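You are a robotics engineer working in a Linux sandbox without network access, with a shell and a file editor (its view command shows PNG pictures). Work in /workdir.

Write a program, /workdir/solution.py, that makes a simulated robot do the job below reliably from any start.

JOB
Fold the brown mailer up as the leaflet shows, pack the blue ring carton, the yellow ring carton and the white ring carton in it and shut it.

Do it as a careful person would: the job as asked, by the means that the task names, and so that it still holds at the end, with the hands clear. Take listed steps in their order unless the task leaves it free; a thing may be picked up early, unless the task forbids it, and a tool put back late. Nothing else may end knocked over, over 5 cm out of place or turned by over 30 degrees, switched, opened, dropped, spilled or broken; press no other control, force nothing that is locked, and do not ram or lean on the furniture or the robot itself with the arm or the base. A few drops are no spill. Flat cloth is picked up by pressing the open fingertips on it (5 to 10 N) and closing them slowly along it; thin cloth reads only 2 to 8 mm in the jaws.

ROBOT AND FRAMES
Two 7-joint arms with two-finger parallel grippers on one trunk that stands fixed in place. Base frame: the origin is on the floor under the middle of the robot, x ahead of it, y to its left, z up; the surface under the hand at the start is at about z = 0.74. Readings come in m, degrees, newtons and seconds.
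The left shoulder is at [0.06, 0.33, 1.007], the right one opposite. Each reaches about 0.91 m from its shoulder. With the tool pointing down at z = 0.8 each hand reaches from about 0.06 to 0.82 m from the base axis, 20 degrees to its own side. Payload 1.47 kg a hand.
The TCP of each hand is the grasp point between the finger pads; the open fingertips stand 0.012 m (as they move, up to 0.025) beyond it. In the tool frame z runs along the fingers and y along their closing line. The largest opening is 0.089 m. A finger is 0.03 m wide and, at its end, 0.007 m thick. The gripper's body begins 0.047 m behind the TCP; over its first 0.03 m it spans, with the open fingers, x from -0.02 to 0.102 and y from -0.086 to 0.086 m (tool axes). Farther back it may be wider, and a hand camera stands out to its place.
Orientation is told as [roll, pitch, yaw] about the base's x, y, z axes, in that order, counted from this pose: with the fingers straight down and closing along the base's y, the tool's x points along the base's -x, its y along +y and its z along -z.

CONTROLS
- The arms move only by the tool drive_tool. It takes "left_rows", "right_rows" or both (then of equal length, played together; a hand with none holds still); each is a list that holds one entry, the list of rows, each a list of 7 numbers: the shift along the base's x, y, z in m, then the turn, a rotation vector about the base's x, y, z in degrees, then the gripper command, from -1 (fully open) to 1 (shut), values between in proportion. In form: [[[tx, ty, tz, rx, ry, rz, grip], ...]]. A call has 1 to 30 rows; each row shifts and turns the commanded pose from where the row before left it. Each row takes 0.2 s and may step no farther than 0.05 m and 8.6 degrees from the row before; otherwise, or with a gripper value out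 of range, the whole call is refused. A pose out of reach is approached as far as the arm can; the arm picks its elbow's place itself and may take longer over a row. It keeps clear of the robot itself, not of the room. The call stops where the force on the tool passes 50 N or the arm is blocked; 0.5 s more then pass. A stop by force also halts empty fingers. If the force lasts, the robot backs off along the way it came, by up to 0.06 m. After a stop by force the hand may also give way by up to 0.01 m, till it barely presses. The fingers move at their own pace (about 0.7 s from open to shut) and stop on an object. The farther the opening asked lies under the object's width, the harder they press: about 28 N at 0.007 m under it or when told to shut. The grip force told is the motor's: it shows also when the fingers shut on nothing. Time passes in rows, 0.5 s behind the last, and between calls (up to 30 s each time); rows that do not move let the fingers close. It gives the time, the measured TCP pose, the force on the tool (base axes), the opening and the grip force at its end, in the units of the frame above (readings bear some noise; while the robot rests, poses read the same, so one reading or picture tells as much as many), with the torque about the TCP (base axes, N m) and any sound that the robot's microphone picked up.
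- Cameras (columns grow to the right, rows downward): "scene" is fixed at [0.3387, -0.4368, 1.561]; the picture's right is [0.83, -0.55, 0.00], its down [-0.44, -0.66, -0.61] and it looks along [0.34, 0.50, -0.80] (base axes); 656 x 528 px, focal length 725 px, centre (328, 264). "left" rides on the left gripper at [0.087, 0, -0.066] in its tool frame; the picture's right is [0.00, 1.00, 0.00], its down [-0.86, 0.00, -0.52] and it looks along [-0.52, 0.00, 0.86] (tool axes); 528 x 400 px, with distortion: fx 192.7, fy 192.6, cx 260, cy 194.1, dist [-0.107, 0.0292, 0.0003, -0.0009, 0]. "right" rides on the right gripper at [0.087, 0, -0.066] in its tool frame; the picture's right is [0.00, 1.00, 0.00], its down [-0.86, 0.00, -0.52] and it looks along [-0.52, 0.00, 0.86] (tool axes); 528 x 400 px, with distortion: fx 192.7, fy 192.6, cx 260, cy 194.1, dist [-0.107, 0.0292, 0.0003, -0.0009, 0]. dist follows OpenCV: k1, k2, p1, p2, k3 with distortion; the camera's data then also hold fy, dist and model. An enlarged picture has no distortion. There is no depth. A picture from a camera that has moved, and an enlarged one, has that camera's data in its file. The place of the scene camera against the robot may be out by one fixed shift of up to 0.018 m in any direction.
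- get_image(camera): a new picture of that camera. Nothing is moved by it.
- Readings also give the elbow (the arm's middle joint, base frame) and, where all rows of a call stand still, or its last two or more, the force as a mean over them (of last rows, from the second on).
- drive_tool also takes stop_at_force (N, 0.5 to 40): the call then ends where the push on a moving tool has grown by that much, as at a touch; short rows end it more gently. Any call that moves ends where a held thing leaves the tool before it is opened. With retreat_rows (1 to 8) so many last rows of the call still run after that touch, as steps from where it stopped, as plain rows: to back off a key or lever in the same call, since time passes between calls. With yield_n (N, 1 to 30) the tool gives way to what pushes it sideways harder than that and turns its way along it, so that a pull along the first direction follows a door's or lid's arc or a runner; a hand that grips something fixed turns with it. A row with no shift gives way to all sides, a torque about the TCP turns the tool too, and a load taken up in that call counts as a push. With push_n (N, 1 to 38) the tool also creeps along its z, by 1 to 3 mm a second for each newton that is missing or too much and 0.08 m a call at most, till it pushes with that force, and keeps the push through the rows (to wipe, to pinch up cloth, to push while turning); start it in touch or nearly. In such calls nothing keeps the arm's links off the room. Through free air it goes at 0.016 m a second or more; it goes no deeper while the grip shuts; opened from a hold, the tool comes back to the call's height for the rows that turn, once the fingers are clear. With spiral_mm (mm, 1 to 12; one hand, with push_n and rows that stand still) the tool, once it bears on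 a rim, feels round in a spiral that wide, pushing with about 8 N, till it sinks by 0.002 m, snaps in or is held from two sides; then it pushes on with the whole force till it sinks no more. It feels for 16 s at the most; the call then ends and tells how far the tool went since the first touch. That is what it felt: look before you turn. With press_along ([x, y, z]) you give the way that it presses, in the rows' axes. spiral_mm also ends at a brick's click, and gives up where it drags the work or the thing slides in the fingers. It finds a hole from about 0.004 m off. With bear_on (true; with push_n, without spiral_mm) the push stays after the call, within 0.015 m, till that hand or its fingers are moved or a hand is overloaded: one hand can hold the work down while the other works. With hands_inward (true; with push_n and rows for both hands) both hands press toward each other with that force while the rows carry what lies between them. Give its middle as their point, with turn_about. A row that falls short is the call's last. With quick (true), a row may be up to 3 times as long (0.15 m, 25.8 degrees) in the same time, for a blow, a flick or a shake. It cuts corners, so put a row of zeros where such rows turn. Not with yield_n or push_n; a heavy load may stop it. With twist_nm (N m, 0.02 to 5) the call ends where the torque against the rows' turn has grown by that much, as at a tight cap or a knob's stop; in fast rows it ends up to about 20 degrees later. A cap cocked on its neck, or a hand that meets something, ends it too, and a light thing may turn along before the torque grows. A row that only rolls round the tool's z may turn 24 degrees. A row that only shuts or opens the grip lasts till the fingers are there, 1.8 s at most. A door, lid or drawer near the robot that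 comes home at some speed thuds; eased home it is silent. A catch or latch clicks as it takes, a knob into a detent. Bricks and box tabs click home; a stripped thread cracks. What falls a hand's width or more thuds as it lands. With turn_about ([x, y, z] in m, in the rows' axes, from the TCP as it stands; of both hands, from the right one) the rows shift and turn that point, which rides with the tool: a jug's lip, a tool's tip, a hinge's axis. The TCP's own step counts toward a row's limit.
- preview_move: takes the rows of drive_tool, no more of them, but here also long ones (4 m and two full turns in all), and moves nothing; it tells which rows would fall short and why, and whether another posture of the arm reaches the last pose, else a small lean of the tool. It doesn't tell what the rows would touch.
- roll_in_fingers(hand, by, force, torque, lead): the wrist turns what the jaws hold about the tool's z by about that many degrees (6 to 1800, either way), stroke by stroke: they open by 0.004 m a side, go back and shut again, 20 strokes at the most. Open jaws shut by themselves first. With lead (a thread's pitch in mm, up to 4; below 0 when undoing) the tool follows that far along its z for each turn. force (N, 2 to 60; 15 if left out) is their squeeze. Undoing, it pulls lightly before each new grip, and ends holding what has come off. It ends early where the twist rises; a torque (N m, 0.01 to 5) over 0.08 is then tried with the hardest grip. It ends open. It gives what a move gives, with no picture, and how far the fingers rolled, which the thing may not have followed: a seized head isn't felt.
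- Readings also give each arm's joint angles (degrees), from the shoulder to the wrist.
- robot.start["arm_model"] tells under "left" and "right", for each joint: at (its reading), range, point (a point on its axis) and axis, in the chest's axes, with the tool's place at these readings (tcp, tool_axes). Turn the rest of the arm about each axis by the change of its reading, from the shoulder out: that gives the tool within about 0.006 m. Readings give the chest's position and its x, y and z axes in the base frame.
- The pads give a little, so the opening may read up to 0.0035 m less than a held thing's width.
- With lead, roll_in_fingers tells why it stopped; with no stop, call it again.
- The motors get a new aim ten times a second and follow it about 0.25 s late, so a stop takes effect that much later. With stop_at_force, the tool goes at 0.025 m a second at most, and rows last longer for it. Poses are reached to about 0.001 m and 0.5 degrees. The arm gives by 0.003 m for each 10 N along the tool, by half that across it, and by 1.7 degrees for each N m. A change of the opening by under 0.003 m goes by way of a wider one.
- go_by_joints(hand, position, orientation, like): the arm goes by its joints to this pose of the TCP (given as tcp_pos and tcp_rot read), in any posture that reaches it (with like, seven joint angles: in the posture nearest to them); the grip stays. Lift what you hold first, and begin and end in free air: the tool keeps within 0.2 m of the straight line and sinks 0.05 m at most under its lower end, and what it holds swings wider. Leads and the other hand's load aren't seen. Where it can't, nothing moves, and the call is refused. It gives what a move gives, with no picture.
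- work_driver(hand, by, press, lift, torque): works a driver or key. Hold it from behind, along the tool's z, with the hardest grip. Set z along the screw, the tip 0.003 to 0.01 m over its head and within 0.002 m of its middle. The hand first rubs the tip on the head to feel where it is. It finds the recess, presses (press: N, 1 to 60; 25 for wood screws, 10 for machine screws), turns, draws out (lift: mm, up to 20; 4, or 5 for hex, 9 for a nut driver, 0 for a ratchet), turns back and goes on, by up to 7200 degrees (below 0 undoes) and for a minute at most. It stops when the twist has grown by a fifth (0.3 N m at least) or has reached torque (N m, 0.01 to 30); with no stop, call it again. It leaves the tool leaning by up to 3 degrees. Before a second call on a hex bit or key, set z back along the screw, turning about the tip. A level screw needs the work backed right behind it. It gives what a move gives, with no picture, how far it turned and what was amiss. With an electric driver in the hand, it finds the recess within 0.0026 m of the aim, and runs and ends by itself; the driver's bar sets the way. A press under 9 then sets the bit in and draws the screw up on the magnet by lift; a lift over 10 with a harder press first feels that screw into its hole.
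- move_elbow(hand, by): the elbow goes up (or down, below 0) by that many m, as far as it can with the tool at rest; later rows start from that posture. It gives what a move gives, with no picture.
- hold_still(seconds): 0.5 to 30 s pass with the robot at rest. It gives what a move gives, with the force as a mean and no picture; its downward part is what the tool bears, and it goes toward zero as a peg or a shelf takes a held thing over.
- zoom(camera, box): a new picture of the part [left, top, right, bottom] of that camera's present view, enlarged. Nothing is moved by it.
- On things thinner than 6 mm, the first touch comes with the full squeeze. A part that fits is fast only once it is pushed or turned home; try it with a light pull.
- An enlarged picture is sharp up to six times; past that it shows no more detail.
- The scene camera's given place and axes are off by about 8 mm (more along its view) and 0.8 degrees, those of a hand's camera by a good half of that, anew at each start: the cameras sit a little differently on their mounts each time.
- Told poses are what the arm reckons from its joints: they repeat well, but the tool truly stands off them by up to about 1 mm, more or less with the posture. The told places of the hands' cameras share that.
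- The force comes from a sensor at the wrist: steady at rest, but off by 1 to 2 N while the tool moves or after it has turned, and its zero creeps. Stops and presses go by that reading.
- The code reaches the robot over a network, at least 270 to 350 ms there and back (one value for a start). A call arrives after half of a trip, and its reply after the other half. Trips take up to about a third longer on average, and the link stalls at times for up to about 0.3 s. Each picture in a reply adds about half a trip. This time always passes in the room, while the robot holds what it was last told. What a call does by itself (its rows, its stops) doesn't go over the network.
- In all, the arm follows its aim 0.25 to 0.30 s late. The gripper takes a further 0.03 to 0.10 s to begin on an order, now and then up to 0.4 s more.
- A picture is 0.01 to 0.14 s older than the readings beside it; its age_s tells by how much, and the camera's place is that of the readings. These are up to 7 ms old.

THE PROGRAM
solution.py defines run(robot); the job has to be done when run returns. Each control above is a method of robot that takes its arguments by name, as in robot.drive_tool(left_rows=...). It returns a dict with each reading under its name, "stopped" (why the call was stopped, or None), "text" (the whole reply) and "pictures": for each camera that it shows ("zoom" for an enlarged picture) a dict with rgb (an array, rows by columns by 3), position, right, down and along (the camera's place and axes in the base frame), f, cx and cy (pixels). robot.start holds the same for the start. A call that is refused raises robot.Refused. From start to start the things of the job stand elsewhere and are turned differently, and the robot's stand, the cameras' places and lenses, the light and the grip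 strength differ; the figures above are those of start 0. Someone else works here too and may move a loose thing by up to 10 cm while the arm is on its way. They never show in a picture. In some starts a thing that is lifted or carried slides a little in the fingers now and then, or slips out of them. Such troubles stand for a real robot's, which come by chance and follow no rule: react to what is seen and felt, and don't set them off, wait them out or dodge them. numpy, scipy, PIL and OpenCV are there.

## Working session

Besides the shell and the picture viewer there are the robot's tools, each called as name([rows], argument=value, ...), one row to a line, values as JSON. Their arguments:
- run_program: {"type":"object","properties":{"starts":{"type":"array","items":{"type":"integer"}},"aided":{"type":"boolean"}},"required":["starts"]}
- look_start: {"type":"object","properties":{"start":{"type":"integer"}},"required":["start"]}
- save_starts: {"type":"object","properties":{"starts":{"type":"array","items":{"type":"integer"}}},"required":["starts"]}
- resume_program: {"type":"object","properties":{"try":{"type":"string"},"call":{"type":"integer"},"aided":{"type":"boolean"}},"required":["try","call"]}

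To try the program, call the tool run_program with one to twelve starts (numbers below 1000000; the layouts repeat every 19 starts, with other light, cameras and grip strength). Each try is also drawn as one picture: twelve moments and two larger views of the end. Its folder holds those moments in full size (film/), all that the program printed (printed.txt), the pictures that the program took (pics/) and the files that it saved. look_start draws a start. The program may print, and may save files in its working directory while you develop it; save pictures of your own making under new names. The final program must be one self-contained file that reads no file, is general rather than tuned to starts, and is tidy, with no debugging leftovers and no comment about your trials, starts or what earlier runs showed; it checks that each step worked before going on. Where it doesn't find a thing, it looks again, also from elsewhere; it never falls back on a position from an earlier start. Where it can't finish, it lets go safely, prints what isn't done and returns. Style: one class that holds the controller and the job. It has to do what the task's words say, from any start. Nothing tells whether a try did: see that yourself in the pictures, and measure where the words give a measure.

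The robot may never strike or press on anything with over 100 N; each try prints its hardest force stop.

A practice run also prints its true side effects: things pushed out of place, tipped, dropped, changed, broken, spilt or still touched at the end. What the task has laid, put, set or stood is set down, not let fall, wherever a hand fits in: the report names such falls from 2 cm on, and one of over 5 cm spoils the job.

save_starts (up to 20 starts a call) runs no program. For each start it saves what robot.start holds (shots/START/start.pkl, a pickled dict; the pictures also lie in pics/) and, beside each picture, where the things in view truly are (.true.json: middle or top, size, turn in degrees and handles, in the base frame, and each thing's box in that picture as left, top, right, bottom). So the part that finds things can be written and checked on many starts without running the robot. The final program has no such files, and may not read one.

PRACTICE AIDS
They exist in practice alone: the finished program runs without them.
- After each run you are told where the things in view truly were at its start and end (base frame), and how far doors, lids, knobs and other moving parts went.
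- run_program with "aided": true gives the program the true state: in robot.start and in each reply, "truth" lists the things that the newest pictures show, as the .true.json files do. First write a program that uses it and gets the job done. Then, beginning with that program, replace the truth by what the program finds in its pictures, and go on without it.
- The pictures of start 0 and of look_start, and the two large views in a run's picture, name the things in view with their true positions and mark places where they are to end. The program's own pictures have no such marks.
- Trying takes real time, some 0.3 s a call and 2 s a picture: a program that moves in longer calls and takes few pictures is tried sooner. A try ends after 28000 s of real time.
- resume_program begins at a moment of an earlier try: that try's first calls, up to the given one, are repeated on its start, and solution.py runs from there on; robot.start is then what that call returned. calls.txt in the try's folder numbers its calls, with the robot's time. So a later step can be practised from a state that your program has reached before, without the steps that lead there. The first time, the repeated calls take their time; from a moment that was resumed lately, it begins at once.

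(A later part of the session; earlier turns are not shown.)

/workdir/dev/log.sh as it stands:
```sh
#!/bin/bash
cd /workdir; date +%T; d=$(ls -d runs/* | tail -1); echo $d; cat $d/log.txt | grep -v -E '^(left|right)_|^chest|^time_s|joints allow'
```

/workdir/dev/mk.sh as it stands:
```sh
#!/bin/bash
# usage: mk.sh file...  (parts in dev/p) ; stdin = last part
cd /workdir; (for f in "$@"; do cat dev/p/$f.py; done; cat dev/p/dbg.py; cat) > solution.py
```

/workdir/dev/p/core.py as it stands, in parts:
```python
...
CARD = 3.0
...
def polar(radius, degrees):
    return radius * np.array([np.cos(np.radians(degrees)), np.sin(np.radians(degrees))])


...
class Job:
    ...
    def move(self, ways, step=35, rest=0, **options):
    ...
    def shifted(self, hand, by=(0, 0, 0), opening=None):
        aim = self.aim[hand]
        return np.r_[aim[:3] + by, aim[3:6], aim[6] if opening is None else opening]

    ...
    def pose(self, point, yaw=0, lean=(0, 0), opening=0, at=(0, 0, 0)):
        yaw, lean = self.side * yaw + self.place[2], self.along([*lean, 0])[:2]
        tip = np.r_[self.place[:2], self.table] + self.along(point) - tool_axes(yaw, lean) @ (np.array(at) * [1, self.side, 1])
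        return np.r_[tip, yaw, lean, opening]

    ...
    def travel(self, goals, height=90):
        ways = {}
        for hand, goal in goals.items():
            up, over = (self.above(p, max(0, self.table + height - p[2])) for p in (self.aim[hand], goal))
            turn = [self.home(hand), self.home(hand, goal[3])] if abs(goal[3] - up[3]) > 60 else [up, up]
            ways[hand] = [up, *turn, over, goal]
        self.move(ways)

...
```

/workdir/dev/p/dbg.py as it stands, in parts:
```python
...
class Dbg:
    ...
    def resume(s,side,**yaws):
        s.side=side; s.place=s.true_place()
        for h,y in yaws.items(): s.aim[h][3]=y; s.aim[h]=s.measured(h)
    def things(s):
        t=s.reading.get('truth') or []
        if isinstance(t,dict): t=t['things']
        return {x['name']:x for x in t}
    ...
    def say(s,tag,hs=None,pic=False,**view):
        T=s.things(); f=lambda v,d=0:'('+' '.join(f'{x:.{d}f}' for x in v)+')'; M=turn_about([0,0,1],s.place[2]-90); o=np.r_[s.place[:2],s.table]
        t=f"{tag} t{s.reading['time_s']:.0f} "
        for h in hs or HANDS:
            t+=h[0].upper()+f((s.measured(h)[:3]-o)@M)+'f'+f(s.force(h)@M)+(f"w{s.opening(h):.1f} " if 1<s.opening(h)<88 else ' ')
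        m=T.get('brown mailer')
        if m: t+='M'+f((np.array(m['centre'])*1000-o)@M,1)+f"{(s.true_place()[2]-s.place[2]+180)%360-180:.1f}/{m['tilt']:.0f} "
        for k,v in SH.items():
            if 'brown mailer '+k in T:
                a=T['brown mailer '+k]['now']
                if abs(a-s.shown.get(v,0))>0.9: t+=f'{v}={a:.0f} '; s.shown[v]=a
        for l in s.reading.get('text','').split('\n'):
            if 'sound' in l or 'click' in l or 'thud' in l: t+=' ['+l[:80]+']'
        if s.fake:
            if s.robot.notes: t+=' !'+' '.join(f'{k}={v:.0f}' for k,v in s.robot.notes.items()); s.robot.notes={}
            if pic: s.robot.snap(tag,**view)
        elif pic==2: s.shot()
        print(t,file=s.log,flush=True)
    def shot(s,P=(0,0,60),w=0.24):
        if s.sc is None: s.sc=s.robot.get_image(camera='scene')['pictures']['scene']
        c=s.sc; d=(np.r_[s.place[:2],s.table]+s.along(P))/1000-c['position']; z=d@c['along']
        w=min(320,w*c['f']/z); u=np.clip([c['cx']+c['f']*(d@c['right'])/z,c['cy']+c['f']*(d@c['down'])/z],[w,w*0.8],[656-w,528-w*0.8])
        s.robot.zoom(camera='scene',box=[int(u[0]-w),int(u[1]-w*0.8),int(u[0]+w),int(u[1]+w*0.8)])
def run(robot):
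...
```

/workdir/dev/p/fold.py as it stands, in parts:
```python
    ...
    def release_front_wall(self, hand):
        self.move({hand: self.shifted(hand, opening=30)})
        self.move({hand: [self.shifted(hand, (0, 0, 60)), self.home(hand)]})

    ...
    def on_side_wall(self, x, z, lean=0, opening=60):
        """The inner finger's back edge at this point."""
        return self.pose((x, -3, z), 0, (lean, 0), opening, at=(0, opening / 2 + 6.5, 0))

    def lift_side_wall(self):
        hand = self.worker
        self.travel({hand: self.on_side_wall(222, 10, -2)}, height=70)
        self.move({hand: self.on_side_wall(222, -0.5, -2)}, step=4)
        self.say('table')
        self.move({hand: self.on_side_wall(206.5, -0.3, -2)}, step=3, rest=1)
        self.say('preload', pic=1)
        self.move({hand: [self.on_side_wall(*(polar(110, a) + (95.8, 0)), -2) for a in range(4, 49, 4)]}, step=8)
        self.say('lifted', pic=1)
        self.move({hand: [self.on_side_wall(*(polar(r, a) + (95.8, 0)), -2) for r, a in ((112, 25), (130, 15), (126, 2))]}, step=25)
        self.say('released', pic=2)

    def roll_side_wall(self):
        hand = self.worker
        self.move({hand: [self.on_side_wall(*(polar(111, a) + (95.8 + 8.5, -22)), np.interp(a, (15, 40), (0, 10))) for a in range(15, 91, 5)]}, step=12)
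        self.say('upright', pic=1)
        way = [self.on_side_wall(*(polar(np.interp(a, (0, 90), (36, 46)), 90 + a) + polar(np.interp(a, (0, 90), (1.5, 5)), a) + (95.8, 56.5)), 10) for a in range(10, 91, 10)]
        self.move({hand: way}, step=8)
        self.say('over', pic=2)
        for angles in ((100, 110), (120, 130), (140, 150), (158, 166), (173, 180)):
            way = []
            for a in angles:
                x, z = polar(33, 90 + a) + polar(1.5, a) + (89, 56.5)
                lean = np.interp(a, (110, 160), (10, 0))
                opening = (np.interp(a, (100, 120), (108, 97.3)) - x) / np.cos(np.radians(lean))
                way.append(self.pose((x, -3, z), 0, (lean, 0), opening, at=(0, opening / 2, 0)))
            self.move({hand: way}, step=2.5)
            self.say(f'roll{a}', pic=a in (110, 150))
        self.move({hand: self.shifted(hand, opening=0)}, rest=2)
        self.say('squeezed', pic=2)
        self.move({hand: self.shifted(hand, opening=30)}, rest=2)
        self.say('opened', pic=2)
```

resume_program(try="017_start16", call=71, aided=true)

```text
start 16: the program ran to its end; ended at 216 s after 26 calls; force stops 0; side effects: mailer front is still touched; mailer left back ear is still touched; picture: runs/018_start16/film.png
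truly, at the start (base frame, m): brown mailer middle [0.498, 0.074, 0.741], turned -91.0 degrees; blue ring carton middle [0.582, 0.338, 0.754], turned 153.0 degrees; brown mailer inside top [0.502, 0.074, 0.743], turned -91.0 degrees; yellow ring carton middle [0.723, 0.434, 0.754], turned 169.0 degrees; white ring carton middle [0.572, -0.263, 0.754], turned 160.0 degrees; brown mailer left inner wall middle [0.5, 0.259, 0.741], turned to 0.0 degrees (shut 90.0, open 0.0); brown mailer right inner wall middle [0.495, -0.111, 0.741], turned to 0.0 degrees (shut 90.0, open 0.0); brown mailer left wall top middle [0.5, 0.228, 0.741], turned to 0.0 degrees (shut 90.0, open 0.0); brown mailer right wall top middle [0.496, -0.08, 0.741], turned to 0.0 degrees (shut 90.0, open 0.0); brown mailer left front ear middle [0.416, 0.193, 0.741], turned to -0.0 degrees (shut 90.0, open 0.0); brown mailer right front ear middle [0.412, -0.042, 0.741], turned to -0.0 degrees (shut 90.0, open 0.0); brown mailer right outer wall middle [0.496, -0.049, 0.741], turned to -0.0 degrees (shut 90.0, open 0.0); brown mailer left outer wall middle [0.499, 0.198, 0.741], turned to -0.0 degrees (shut 90.0, open 0.0); brown mailer right back ear middle [0.58, -0.045, 0.741], turned to 0.0 degrees (shut 90.0, open 0.0); brown mailer left back ear middle [0.583, 0.191, 0.741], turned to 0.0 degrees (shut 90.0, open 0.0); steel flask middle [0.615, 0.555, 0.807], turned -90.0 degrees
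truly, at the end (base frame, m): brown mailer middle [0.451, 0.026, 0.742], turned -89.0 degrees; blue ring carton middle [0.582, 0.338, 0.754], turned 153.0 degrees; brown mailer inside top [0.455, 0.026, 0.743], turned -89.0 degrees; yellow ring carton middle [0.723, 0.434, 0.754], turned 169.0 degrees; white ring carton middle [0.572, -0.263, 0.754], turned 160.0 degrees; brown mailer left front ear middle [0.417, 0.122, 0.768], turned to 81.1 degrees (shut 90.0, open 0.0); brown mailer right front ear middle [0.421, -0.071, 0.768], turned to 82.0 degrees (shut 90.0, open 0.0); brown mailer left back ear middle [0.494, 0.13, 0.774], turned to 65.8 degrees (shut 90.0, open 0.0); brown mailer left outer wall middle [0.449, 0.149, 0.742], turned to 0.1 degrees (shut 90.0, open 0.0); brown mailer front wall middle [0.394, 0.025, 0.769], turned to 89.8 degrees (shut 90.0, open 0.0); brown mailer left wall top middle [0.449, 0.18, 0.742], turned to -0.2 degrees (shut 90.0, open 0.0); brown mailer right outer wall middle [0.454, -0.097, 0.742], turned to 0.2 degrees (shut 90.0, open 0.0); brown mailer left inner wall middle [0.448, 0.211, 0.742], turned to -0.1 degrees (shut 90.0, open 0.0); brown mailer right back ear middle [0.496, -0.072, 0.774], turned to 75.2 degrees (shut 90.0, open 0.0); brown mailer back wall middle [0.518, 0.027, 0.768], turned to 71.2 degrees (shut 90.0, open 0.0); brown mailer right wall top middle [0.454, -0.128, 0.742], turned to -0.0 degrees (shut 90.0, open 0.0)
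truly, parts that move: brown mailer left inner wall turns from 90 (shut) to 0 (open) degrees: 0 at the start, -0.1 to 2.6 on the way, -0.1 at the end; brown mailer right inner wall turns from 90 (shut) to 0 (open) degrees: 0 at the start, 0 to 0 on the way, -0 at the end; brown mailer left wall top turns from 90 (shut) to 0 (open) degrees: 0 at the start, -0.2 to 2.9 on the way, -0.2 at the end; brown mailer right wall top turns from 90 (shut) to 0 (open) degrees: 0 at the start, 0 to 0 on the way, -0 at the end; brown mailer left front ear turns from 90 (shut) to 0 (open) degrees: -0 at the start, -3.1 to 157.7 on the way, 81.1 at the end; brown mailer right front ear turns from 90 (shut) to 0 (open) degrees: -0 at the start, -3 to 159.5 on the way, 82 at the end; brown mailer right outer wall turns from 90 (shut) to 0 (open) degrees: -0 at the start, -0 to 0.2 on the way, 0.2 at the end; brown mailer left outer wall turns from 90 (shut) to 0 (open) degrees: -0 at the start, -0 to 4.2 on the way, 0.1 at the end
```

```bash
/workdir/dev/log.sh
```

```text
04:55:46
runs/018_start16
start t174 L(-259 -5 11)f(-0 0 0)w60.5 R(55 -58 24)f(1 -2 4)w2.9 M(0.0 0.0 2.0)0.0/0 F=90 B=71 Lfe=81 Rfe=82 Rbe=75 
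table t176 L(-259 -2 1)f(-1 1 1)w60.5 R(55 -58 24)f(1 -2 5)w2.9 M(0.0 0.0 2.0)0.0/0 
x213 250.0 t178 L(-250 -3 1)f(-1 1 1)w60.1 R(55 -58 24)f(1 -2 4)w2.9 M(0.0 0.0 2.0)0.0/0 
x210 247.1 t179 L(-247 -2 1)f(-1 1 1)w60.1 R(55 -58 24)f(1 -2 5)w2.9 M(0.0 0.0 2.0)0.0/0 
x208 245.5 t181 L(-246 -3 1)f(-2 1 -0)w60.1 R(56 -58 24)f(3 -3 7)w2.9 M(-0.0 -1.0 2.0)0.0/0 
x206 243.7 t182 L(-244 -2 1)f(-2 0 -0)w60.1 R(56 -58 24)f(1 -2 4)w2.9 M(1.0 -1.0 1.0)0.0/0 
x204 241.4 t184 L(-241 -3 1)f(-2 1 0)w60.5 R(56 -58 24)f(3 -3 5)w2.9 M(1.0 -1.0 1.0)0.0/0 
x202 239.8 t185 L(-240 -3 1)f(-3 1 0)w60.5 R(57 -58 24)f(3 -3 6)w2.9 M(1.0 -1.0 2.0)0.0/0 
x200 237.9 t186 L(-238 -3 1)f(-3 1 -0)w60.5 R(57 -58 24)f(4 -4 7)w2.9 M(2.0 -1.0 2.0)0.0/0 Lo=1 
lift t188 L(-237 -3 12)f(-2 1 0)w60.5 R(57 -58 24)f(3 -3 6)w2.9 M(2.0 -1.0 2.0)0.0/0 Lo=4 Lt=3 Li=3 
lift t190 L(-230 -3 37)f(-0 0 -0)w60.1 R(56 -58 25)f(2 -3 5)w2.9 M(1.0 -1.0 2.0)0.0/0 Lbe=76 Lo=0 Lt=-0 Li=-0 
lift t192 L(-203 -3 78)f(-0 0 -0)w60.5 R(55 -58 25)f(1 -2 5)w2.9 M(-0.0 -1.0 2.0)0.0/0 
released t194 L(-259 -3 6)f(-0 0 0)w60.5 R(55 -58 25)f(1 -2 4)w2.9 M(-0.0 -1.0 2.0)0.0/0 
upright t199 L(-141 -3 83)f(0 0 0)w60.5 R(55 -58 25)f(0 -2 4)w2.9 M(-0.0 -1.0 2.0)0.0/0 
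over t202 L(-86 -2 55)f(0 0 0)w60.5 R(55 -58 25)f(1 -2 5)w2.9 M(-0.0 -1.0 2.0)0.0/0 
roll110 t205 L(-81 -3 43)f(-0 0 1)w46.4 R(55 -58 25)f(1 -2 4)w2.9 M(-0.0 -1.0 2.0)0.0/0 
roll130 t207 L(-81 -3 34)f(-0 0 0)w34.3 R(55 -58 25)f(1 -2 5)w2.9 M(0.0 0.0 2.0)0.0/0 Lfe=86 Lbe=75 
roll150 t209 L(-85 -3 29)f(-0 0 -0)w26.4 R(55 -58 25)f(1 -3 5)w2.9 M(0.0 0.0 2.0)0.0/0 Lbe=74 
roll166 t210 L(-89 -3 24)f(-1 0 0)w17.2 R(55 -58 25)f(1 -2 5)w2.9 M(0.0 0.0 2.0)0.0/0 
roll180 t212 L(-93 -2 23)f(-0 1 0)w10.3 R(55 -58 25)f(1 -2 4)w2.9 M(0.0 0.0 2.0)0.0/0 
squeezed t213 L(-93 -2 24)f(0 0 2)w2.9 R(55 -58 24)f(1 -2 4)w2.9 M(-0.0 -1.0 1.0)0.0/0 Lfe=90 
opened t215 L(-93 -3 23)f(-0 -0 0)w29.9 R(55 -58 24)f(0 -3 4)w2.9 M(-0.0 -1.0 2.0)0.0/0 Lfe=81 Lbe=66 
```

```bash
cd /workdir && python - <<'E'
s=open('dev/p/fold.py').read()
i=s.index('    def lift_side_wall'); j=s.index('    def roll_side_wall')
s=s[:i]+'''    def lift_side_wall(self):
        hand = self.worker
        edge = lambda radius, angle, z=0: self.pose(np.insert(polar(radius, angle) + (95.8, z), 1, -25), 0, (-2, 0), at=(0, 6.5, 0))
        self.travel({hand: edge(126, 0, 10)}, height=10)
        self.move({hand: edge(126, 0, -1.2)}, step=4)
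        self.say('table')
        self.move({hand: edge(108, 0, -1)}, step=3, rest=1)
        self.say('preload', pic=1)
        self.move({hand: [edge(108 - a / 8, a) for a in range(4, 21, 4)]}, step=8)
        self.say('lifted', pic=1)
        self.move({hand: [edge(108 - a / 8, a) for a in range(24, 49, 4)]}, step=8)
        self.say('lifted', pic=1)
        self.move({hand: [edge(112, 25), edge(132, 15), edge(160, 3)]}, step=25)
        self.move({hand: self.on_side_wall(224, 5)}, rest=2)
        self.say('released', pic=1)

'''+s[j:]
open('dev/p/fold.py','w').write(s)
E
dev/mk.sh core fold <<'E'
class Dev(Job,Dbg):
    def main(s):
        s.resume(-1); s.lift_side_wall(); s.roll_side_wall()
E
```

```text
(no output)
```

resume_program(try="017_start16", call=71, aided=true)

```text
start 16: the program ran to its end; ended at 209 s after 20 calls; force stops 0; side effects: mailer front is still touched; picture: runs/019_start16/film.png
truly, at the start (base frame, m): brown mailer middle [0.498, 0.074, 0.741], turned -91.0 degrees; blue ring carton middle [0.582, 0.338, 0.754], turned 153.0 degrees; brown mailer inside top [0.502, 0.074, 0.743], turned -91.0 degrees; yellow ring carton middle [0.723, 0.434, 0.754], turned 169.0 degrees; white ring carton middle [0.572, -0.263, 0.754], turned 160.0 degrees; brown mailer left inner wall middle [0.5, 0.259, 0.741], turned to 0.0 degrees (shut 90.0, open 0.0); brown mailer right inner wall middle [0.495, -0.111, 0.741], turned to 0.0 degrees (shut 90.0, open 0.0); brown mailer left wall top middle [0.5, 0.228, 0.741], turned to 0.0 degrees (shut 90.0, open 0.0); brown mailer right wall top middle [0.496, -0.08, 0.741], turned to 0.0 degrees (shut 90.0, open 0.0); brown mailer left front ear middle [0.416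, 0.193, 0.741], turned to -0.0 degrees (shut 90.0, open 0.0); brown mailer right front ear middle [0.412, -0.042, 0.741], turned to -0.0 degrees (shut 90.0, open 0.0); brown mailer right outer wall middle [0.496, -0.049, 0.741], turned to -0.0 degrees (shut 90.0, open 0.0); brown mailer left outer wall middle [0.499, 0.198, 0.741], turned to -0.0 degrees (shut 90.0, open 0.0); brown mailer right back ear middle [0.58, -0.045, 0.741], turned to 0.0 degrees (shut 90.0, open 0.0); brown mailer left back ear middle [0.583, 0.191, 0.741], turned to 0.0 degrees (shut 90.0, open 0.0); steel flask middle [0.615, 0.555, 0.807], turned -90.0 degrees
truly, at the end (base frame, m): brown mailer middle [0.451, 0.026, 0.742], turned -89.0 degrees; blue ring carton middle [0.582, 0.338, 0.754], turned 153.0 degrees; brown mailer inside top [0.455, 0.026, 0.743], turned -89.0 degrees; yellow ring carton middle [0.723, 0.434, 0.754], turned 169.0 degrees; white ring carton middle [0.572, -0.263, 0.754], turned 160.0 degrees; brown mailer left front ear middle [0.417, 0.121, 0.768], turned to 81.1 degrees (shut 90.0, open 0.0); brown mailer right front ear middle [0.421, -0.071, 0.768], turned to 82.0 degrees (shut 90.0, open 0.0); brown mailer left back ear middle [0.493, 0.13, 0.774], turned to 65.1 degrees (shut 90.0, open 0.0); brown mailer left outer wall middle [0.449, 0.149, 0.742], turned to 0.5 degrees (shut 90.0, open 0.0); brown mailer front wall middle [0.394, 0.025, 0.769], turned to 89.8 degrees (shut 90.0, open 0.0); brown mailer left wall top middle [0.448, 0.18, 0.743], turned to 8.6 degrees (shut 90.0, open 0.0); brown mailer right outer wall middle [0.454, -0.098, 0.742], turned to 0.2 degrees (shut 90.0, open 0.0); brown mailer left inner wall middle [0.447, 0.21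, 0.749], turned to 4.0 degrees (shut 90.0, open 0.0); brown mailer right back ear middle [0.496, -0.072, 0.774], turned to 75.2 degrees (shut 90.0, open 0.0); brown mailer back wall middle [0.518, 0.027, 0.768], turned to 71.3 degrees (shut 90.0, open 0.0); brown mailer left lid wing middle [0.554, 0.133, 0.842], turned to 0.0 degrees (shut 90.0, open 0.0)
truly, parts that move: brown mailer left inner wall turns from 90 (shut) to 0 (open) degrees: 0 at the start, 0 to 17.7 on the way, 4 at the end; brown mailer right inner wall turns from 90 (shut) to 0 (open) degrees: 0 at the start, 0 to 0 on the way, -0 at the end; brown mailer left wall top turns from 90 (shut) to 0 (open) degrees: 0 at the start, 0 to 18.7 on the way, 8.6 at the end; brown mailer right wall top turns from 90 (shut) to 0 (open) degrees: 0 at the start, 0 to 0 on the way, 0 at the end; brown mailer left front ear turns from 90 (shut) to 0 (open) degrees: -0 at the start, -0 to 90.2 on the way, 81.1 at the end; brown mailer right front ear turns from 90 (shut) to 0 (open) degrees: -0 at the start, -0 to 82 on the way, 82 at the end; brown mailer right outer wall turns from 90 (shut) to 0 (open) degrees: -0 at the start, -0 to 0.2 on the way, 0.2 at the end; brown mailer left outer wall turns from 90 (shut) to 0 (open) degrees: -0 at the start, -0 to 0.5 on the way, 0.5 at the end
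```

```bash
/workdir/dev/log.sh
```

```text
04:59:17
runs/019_start16
table t177 L(-228 -25 -0)f(-1 -2 4) R(55 -58 24)f(1 -2 5)w2.9 M(0.0 0.0 2.0)0.0/0 F=90 B=71 Lfe=81 Lbe=76 Rfe=82 Rbe=75 
preload t180 L(-216 -23 -0)f(-12 1 6) R(58 -58 25)f(7 -3 6)w2.9 M(3.0 -0.1 1.0)0.0/0 
lifted t182 L(-204 -24 36)f(-6 1 2) R(59 -58 24)f(8 -3 6)w2.9 M(4.0 -1.1 1.0)0.0/0 Lt=19 Li=18 
lifted t184 L(-171 -25 75)f(-0 0 0) R(55 -58 24)f(2 -3 5)w2.9 M(-0.0 -1.0 2.0)0.0/0 Lt=7 Li=2 
released t188 L(-261 -3 5)f(-0 0 -0)w60.5 R(55 -58 24)f(2 -3 6)w2.9 M(-0.0 -1.0 2.0)0.0/0 
upright t192 L(-141 -2 83)f(0 0 1)w60.5 R(55 -58 24)f(0 -2 4)w2.9 M(-0.0 -1.0 2.0)0.0/0 Lt=9 Li=4 
over t195 L(-86 -2 55)f(0 1 0)w60.5 R(55 -58 24)f(-0 -2 3)w2.9 M(-0.0 -1.0 2.0)0.0/0 
roll110 t199 L(-80 -2 43)f(0 0 0)w46.4 R(55 -58 24)f(0 -2 4)w2.9 M(-0.0 -1.0 2.0)0.0/0 
roll130 t200 L(-80 -2 34)f(0 0 1)w34.3 R(55 -58 24)f(0 -2 4)w2.9 M(-0.0 -1.0 2.0)0.0/0 Lfe=86 Lbe=74 
roll150 t202 L(-84 -2 28)f(-0 0 -0)w26.4 R(55 -58 24)f(1 -2 4)w2.9 M(-0.0 -1.0 2.0)0.0/0 
roll166 t204 L(-89 -3 24)f(-0 0 0)w17.6 R(55 -58 24)f(0 -2 4)w2.9 M(-0.0 -1.0 2.0)0.0/0 
roll180 t205 L(-92 -3 23)f(-0 0 -0)w9.9 R(55 -58 24)f(0 -2 4)w2.9 M(-0.0 -1.0 1.0)0.0/0 
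squeezed t207 L(-92 -3 23)f(-1 1 -0)w3.3 R(55 -58 24)f(1 -2 4)w2.9 M(-0.0 -1.0 2.0)0.0/0 Lfe=90 
opened t209 L(-92 -3 23)f(-1 0 0)w29.9 R(55 -58 24)f(0 -2 4)w2.9 M(-0.0 -1.0 2.0)0.0/0 Lfe=81 Lbe=65 
```

```bash
cd /workdir && python - <<'E'
s=open('dev/p/fold.py').read()
i=s.index('    def lift_side_wall'); j=s.index("        self.say('upright'")
s=s[:i]+'''    def tilted_hold(self, tilt):
        x, z = polar(41, tilt) + polar(21.5 + tilt / 2.5, tilt + 90) - (96, 0)
        return self.pose((x, -57.4, z), 270, (-10 - tilt, 0))

    def roll_side_wall(self):
        hand = self.worker
        self.travel({hand: self.on_side_wall(228, 5)}, height=10)
        self.move({self.holder: [self.tilted_hold(t) for t in (2, 4, 6, 7)]}, rest=1)
        self.say('tilted', pic=1)
        self.move({hand: self.on_side_wall(208, 8)}, step=5)
        self.say('preload')
        arc = lambda a: self.on_side_wall(*(polar(108, a) + (95.8 + 8.5, -np.interp(a, (20, 90), (26, 20)))), np.interp(a, (20, 45), (0, 10)))
        self.move({hand: [arc(a) for a in range(20, 51, 5)], self.holder: [self.tilted_hold(t) for t in range(6, -1, -1)]}, step=12)
        self.say('half', pic=1)
        self.move({hand: [arc(a) for a in range(55, 91, 5)]}, step=12)
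'''+s[j:]
open('dev/p/fold.py','w').write(s)
E
dev/mk.sh core fold <<'E'
class Dev(Job,Dbg):
    def main(s):
        s.resume(-1); s.aim['right']=s.tilted_hold(0); s.roll_side_wall()
E
```

```text
(no output)
```

resume_program(try="017_start16", call=71, aided=true)

```text
start 16: the program ran to its end; ended at 203 s after 17 calls; force stops 0; side effects: mailer front is still touched; mailer left inner is still touched; picture: runs/020_start16/film.png
truly, at the start (base frame, m): brown mailer middle [0.498, 0.074, 0.741], turned -91.0 degrees; blue ring carton middle [0.582, 0.338, 0.754], turned 153.0 degrees; brown mailer inside top [0.502, 0.074, 0.743], turned -91.0 degrees; yellow ring carton middle [0.723, 0.434, 0.754], turned 169.0 degrees; white ring carton middle [0.572, -0.263, 0.754], turned 160.0 degrees; brown mailer left inner wall middle [0.5, 0.259, 0.741], turned to 0.0 degrees (shut 90.0, open 0.0); brown mailer right inner wall middle [0.495, -0.111, 0.741], turned to 0.0 degrees (shut 90.0, open 0.0); brown mailer left wall top middle [0.5, 0.228, 0.741], turned to 0.0 degrees (shut 90.0, open 0.0); brown mailer right wall top middle [0.496, -0.08, 0.741], turned to 0.0 degrees (shut 90.0, open 0.0); brown mailer left front ear middle [0.416, 0.193, 0.741], turned to -0.0 degrees (shut 90.0, open 0.0); brown mailer right front ear middle [0.412, -0.042, 0.741], turned to -0.0 degrees (shut 90.0, open 0.0); brown mailer right outer wall middle [0.496, -0.049, 0.741], turned to -0.0 degrees (shut 90.0, open 0.0); brown mailer left outer wall middle [0.499, 0.198, 0.741], turned to -0.0 degrees (shut 90.0, open 0.0); brown mailer right back ear middle [0.58, -0.045, 0.741], turned to 0.0 degrees (shut 90.0, open 0.0); brown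 mailer left back ear middle [0.583, 0.191, 0.741], turned to 0.0 degrees (shut 90.0, open 0.0); steel flask middle [0.615, 0.555, 0.807], turned -90.0 degrees
truly, at the end (base frame, m): brown mailer middle [0.452, 0.025, 0.741], turned -89.0 degrees; blue ring carton middle [0.582, 0.338, 0.754], turned 153.0 degrees; brown mailer inside top [0.456, 0.025, 0.743], turned -89.0 degrees; yellow ring carton middle [0.723, 0.434, 0.754], turned 169.0 degrees; white ring carton middle [0.572, -0.263, 0.754], turned 160.0 degrees; brown mailer left wall top middle [0.451, 0.12, 0.799], turned to 37.9 degrees (shut 90.0, open 0.0); brown mailer left inner wall middle [0.452, 0.102, 0.78], turned to 108.7 degrees (shut 90.0, open 0.0); brown mailer left outer wall middle [0.451, 0.121, 0.769], turned to 89.1 degrees (shut 90.0, open 0.0); brown mailer left front ear middle [0.419, 0.117, 0.768], turned to 89.5 degrees (shut 90.0, open 0.0); brown mailer left back ear middle [0.49, 0.118, 0.773], turned to 89.2 degrees (shut 90.0, open 0.0); brown mailer right front ear middle [0.421, -0.071, 0.768], turned to 81.9 degrees (shut 90.0, open 0.0); brown mailer front wall middle [0.395, 0.024, 0.769], turned to 89.7 degrees (shut 90.0, open 0.0); brown mailer right outer wall middle [0.453, -0.098, 0.742], turned to 0.8 degrees (shut 90.0, open 0.0); brown mailer right back ear middle [0.493, -0.073, 0.773], turned to 75.2 degrees (shut 90.0, open 0.0); brown mailer left lid wing middle [0.548, 0.131, 0.846], turned to 0.0 degrees (shut 90.0, open 0.0); brown mailer back wall middle [0.516, 0.026, 0.768], turned to 76.3 degrees (shut 90.0, open 0.0)
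truly, parts that move: brown mailer left inner wall turns from 90 (shut) to 0 (open) degrees: 0 at the start, 0 to 109.3 on the way, 108.7 at the end; brown mailer right inner wall turns from 90 (shut) to 0 (open) degrees: 0 at the start, 0 to 0.2 on the way, 0.2 at the end; brown mailer left wall top turns from 90 (shut) to 0 (open) degrees: 0 at the start, 0 to 58.4 on the way, 37.9 at the end; brown mailer right wall top turns from 90 (shut) to 0 (open) degrees: 0 at the start, 0 to 0.4 on the way, 0.4 at the end; brown mailer left front ear turns from 90 (shut) to 0 (open) degrees: -0 at the start, -0 to 90 on the way, 89.5 at the end; brown mailer right front ear turns from 90 (shut) to 0 (open) degrees: -0 at the start, -0 to 82 on the way, 81.9 at the end; brown mailer right outer wall turns from 90 (shut) to 0 (open) degrees: -0 at the start, -0 to 6.5 on the way, 0.8 at the end; brown mailer left outer wall turns from 90 (shut) to 0 (open) degrees: -0 at the start, -0 to 90.5 on the way, 89.1 at the end
```

```bash
/workdir/dev/log.sh
```

```text
05:03:01
runs/020_start16
tilted t177 L(-265 -2 5)f(-0 0 0)w60.5 R(59 -59 30)f(1 -2 0)w2.9 M(1.0 -1.0 14.0)0.0/7 F=90 B=72 Lfe=81 Rfe=82 Rbe=75 Ro=6 
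preload t179 L(-247 -1 8)f(-5 1 1)w59.2 R(62 -59 29)f(6 -2 -1)w2.9 M(5.0 -1.1 12.0)0.0/6 Lo=2 
half t181 L(-210 -2 53)f(-0 1 0)w60.1 R(56 -57 24)f(2 -2 4)w2.9 M(1.0 -0.0 2.0)0.0/0 Lfe=85 Lbe=76 Lo=39 Lt=10 Li=9 Ro=1 
upright t184 L(-141 -2 81)f(-1 0 1)w60.1 R(56 -57 24)f(2 -2 5)w2.9 M(1.0 1.0 1.0)0.0/0 Lfe=89 Lbe=87 Lo=83 Lt=7 Li=6 
over t186 L(-86 -2 57)f(-0 1 5)w61.2 R(56 -57 24)f(3 -3 5)w2.9 M(1.0 1.0 1.0)-1.0/0 Lfe=90 Lbe=100 Lo=90 Lt=58 Li=25 
roll110 t191 L(-80 -2 44)f(1 -1 6)w46.9 R(55 -58 24)f(1 -1 3)w3.3 M(1.0 -0.0 1.0)-1.0/0 Lbe=95 Lt=44 Li=70 
roll130 t192 L(-78 -2 41)f(-3 -2 16)w38.7 R(55 -58 24)f(1 -1 4)w3.3 M(1.0 -0.0 1.0)-1.0/0 Lbe=93 Lt=35 Li=92 
roll150 t194 L(-80 -2 39)f(-2 -7 28)w36.3 R(55 -58 24)f(-0 0 3)w3.3 M(1.0 -0.0 1.0)-1.0/0 B=72 Lbe=92 Lt=29 Li=105 
roll166 t196 L(-81 -2 38)f(2 -6 29)w35.6 R(55 -58 24)f(1 -2 5)w3.3 M(1.0 -0.0 1.0)-1.0/0 Lbe=89 Lo=89 Li=108 
roll180 t197 L(-82 -1 38)f(5 -7 33)w33.2 R(55 -58 24)f(1 -1 5)w3.3 M(1.0 -0.0 1.0)-1.0/0 B=74 Lt=30 Li=108 
squeezed t199 L(-83 -1 39)f(3 -8 36)w31.2 R(55 -58 24)f(0 -1 4)w3.3 M(1.0 -0.0 1.0)-1.0/0 Lt=32 
opened t202 L(-86 -0 31)f(6 -0 15)w31.7 R(56 -58 24)f(2 -1 5)w3.3 M(1.0 -0.0 1.0)0.0/0 B=76 Lt=36 
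```

```bash
cd /workdir && python - <<'E'
s=open('dev/p/fold.py').read()
i=s.index('    def tilted_hold'); j=s.index("    def roll_side_wall")
s=s[:i]+'''    def tilted_hold(self, tilt, opening=0):
        x, z = polar(3.2, tilt) + polar(self.grip_height + tilt / 3, tilt + 90) - (95.8, 0)
        return self.pose((x, 0, z), 0, (-tilt, 0), opening)

    def square_walls(self):
        self.travel({self.worker: self.pose((98, 14, 64), -270, opening=16)}, height=75)
        self.move({self.worker: [self.pose((98, y, z), -270, opening=16) for y, z in ((11, 58), (5, 52), (0, 46))]}, step=3, rest=1)
        self.say('squared', pic=1)
        self.release_front_wall(self.holder)
        self.grip_height = 17
        self.travel({self.holder: self.pose((-98, 0, 19), 0, opening=50)}, height=75)
        self.move({self.holder: self.pose((-92.6, 0, 19), 0, opening=CARD)}, step=2)
        self.move({self.holder: self.shifted(self.holder, opening=0)}, rest=1)
        self.move({self.holder: self.tilted_hold(0)}, rest=1)
        self.say('ears pinched', pic=1)
        self.move({self.worker: self.shifted(self.worker, (0, 0, 40))})
        self.say('off')

'''+s[j:]
s=s.replace("self.travel({hand: self.on_side_wall(228, 5)}, height=10)","self.travel({hand: self.on_side_wall(228, 5)}, height=70)").replace("on_side_wall(208, 8)","on_side_wall(212, 8)").replace("polar(108, a) + (95.8 + 8.5","polar(110, a) + (95.8 + 8.5")
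open('dev/p/fold.py','w').write(s)
s=open('dev/p/dbg.py').read()
s=s.replace("""        T=s.things(); f=lambda""","""        if pic==2 and not s.fake: s.shot()
        T=s.things(); f=lambda""").replace("        elif pic==2: s.shot()\n","").replace("        s.robot.zoom(camera='scene',box=[int(u[0]-w),int(u[1]-w*0.8),int(u[0]+w),int(u[1]+w*0.8)])","        r=s.robot.zoom(camera='scene',box=[int(u[0]-w),int(u[1]-w*0.8),int(u[0]+w),int(u[1]+w*0.8)])\n        if r.get('truth'): s.reading['truth']=list(s.reading.get('truth') or [])+list(r['truth'])")
open('dev/p/dbg.py','w').write(s)
E
dev/mk.sh core fold <<'E'
class Dev(Job,Dbg):
    def main(s):
        s.resume(-1,right=-270); s.aim['right'][2]-=2.5; s.square_walls(); s.roll_side_wall()
E
```

```text
(no output)
```

resume_program(try="017_start16", call=71, aided=true)

```text
start 16: the program ran to its end; ended at 197 s after 8 calls; force stops 0; side effects: mailer left front ear is still touched; mailer left back ear is still touched; picture: runs/021_start16/film.png
truly, at the start (base frame, m): brown mailer middle [0.498, 0.074, 0.741], turned -91.0 degrees; blue ring carton middle [0.582, 0.338, 0.754], turned 153.0 degrees; brown mailer inside top [0.502, 0.074, 0.743], turned -91.0 degrees; yellow ring carton middle [0.723, 0.434, 0.754], turned 169.0 degrees; white ring carton middle [0.572, -0.263, 0.754], turned 160.0 degrees; brown mailer left inner wall middle [0.5, 0.259, 0.741], turned to 0.0 degrees (shut 90.0, open 0.0); brown mailer right inner wall middle [0.495, -0.111, 0.741], turned to 0.0 degrees (shut 90.0, open 0.0); brown mailer left wall top middle [0.5, 0.228, 0.741], turned to 0.0 degrees (shut 90.0, open 0.0); brown mailer right wall top middle [0.496, -0.08, 0.741],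 turned to 0.0 degrees (shut 90.0, open 0.0); brown mailer left front ear middle [0.416, 0.193, 0.741], turned to -0.0 degrees (shut 90.0, open 0.0); brown mailer right front ear middle [0.412, -0.042, 0.741], turned to -0.0 degrees (shut 90.0, open 0.0); brown mailer right outer wall middle [0.496, -0.049, 0.741], turned to -0.0 degrees (shut 90.0, open 0.0); brown mailer left outer wall middle [0.499, 0.198, 0.741], turned to -0.0 degrees (shut 90.0, open 0.0); brown mailer right back ear middle [0.58, -0.045, 0.741], turned to 0.0 degrees (shut 90.0, open 0.0); brown mailer left back ear middle [0.583, 0.191, 0.741], turned to 0.0 degrees (shut 90.0, open 0.0); steel flask middle [0.615, 0.555, 0.807], turned -90.0 degrees
truly, at the end (base frame, m): brown mailer middle [0.453, 0.025, 0.741], turned -89.0 degrees; blue ring carton middle [0.582, 0.338, 0.754], turned 153.0 degrees; brown mailer inside top [0.457, 0.025, 0.743], turned -89.0 degrees; yellow ring carton middle [0.723, 0.434, 0.754], turned 169.0 degrees; white ring carton middle [0.572, -0.263, 0.754], turned 160.0 degrees; brown mailer left back ear middle [0.488, 0.125, 0.771], turned to 75.0 degrees (shut 90.0, open 0.0); brown mailer left front ear middle [0.414, 0.121, 0.771], turned to 80.9 degrees (shut 90.0, open 0.0); brown mailer left outer wall middle [0.45, 0.149, 0.742], turned to 0.0 degrees (shut 90.0, open 0.0); brown mailer left wall top middle [0.45, 0.18, 0.742], turned to -0.0 degrees (shut 90.0, open 0.0); brown mailer left lid wing middle [0.538, 0.131, 0.849], turned to 0.0 degrees (shut 90.0, open 0.0); brown mailer left inner wall middle [0.449, 0.21, 0.742], turned to -0.0 degrees (shut 90.0, open 0.0); brown mailer back wall middle [0.514, 0.026, 0.769], turned to 81.0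 degrees (shut 90.0, open 0.0); brown mailer front wall middle [0.391, 0.024, 0.768], turned to 81.7 degrees (shut 90.0, open 0.0); brown mailer lid middle [0.54, 0.027, 0.848], turned to -13.2 degrees (shut 90.0, open 0.0); brown mailer right inner wall middle [0.456, -0.159, 0.742], turned to -0.0 degrees (shut 90.0, open 0.0); brown mailer right wall top middle [0.455, -0.129, 0.742], turned to 0.0 degrees (shut 90.0, open 0.0)
truly, parts that move: brown mailer left inner wall turns from 90 (shut) to 0 (open) degrees: 0 at the start, 0 to 0 on the way, -0 at the end; brown mailer right inner wall turns from 90 (shut) to 0 (open) degrees: 0 at the start, 0 to 0 on the way, -0 at the end; brown mailer left wall top turns from 90 (shut) to 0 (open) degrees: 0 at the start, 0 to 0 on the way, -0 at the end; brown mailer right wall top turns from 90 (shut) to 0 (open) degrees: 0 at the start, 0 to 0 on the way, 0 at the end; brown mailer left front ear turns from 90 (shut) to 0 (open) degrees: -0 at the start, -0 to 81.1 on the way, 80.9 at the end; brown mailer right front ear turns from 90 (shut) to 0 (open) degrees: -0 at the start, -0 to 82 on the way, 82 at the end; brown mailer right outer wall turns from 90 (shut) to 0 (open) degrees: -0 at the start, -0 to 0.2 on the way, 0.2 at the end; brown mailer left outer wall turns from 90 (shut) to 0 (open) degrees: -0 at the start, -0 to 0.1 on the way, 0 at the end
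```

```bash
/workdir/dev/log.sh
```

```text
05:06:54
runs/021_start16
squared t188 L(-98 0 47)f(-2 1 2)w15.2 R(55 -58 24)f(1 -2 4)w2.9 M(0.0 0.0 1.0)0.0/0 F=90 Lfe=81 Lbe=76 Rfe=82 Rbe=75 
EXC [('main', 358), ('square_walls', 261), ('travel', 127), ('move', 87)] Trouble('stopped in row 13 (right hand): the arm was blocked (forearm on something outside); the commanded pose is now the measured one')
end t196 L(-98 1 47)f(-2 2 2)w15.2 R(227 -74 108)f(1 -3 0)w29.9 M(1.0 -0.0 1.0)0.0/0 F=82 B=81 lid=-13 
```

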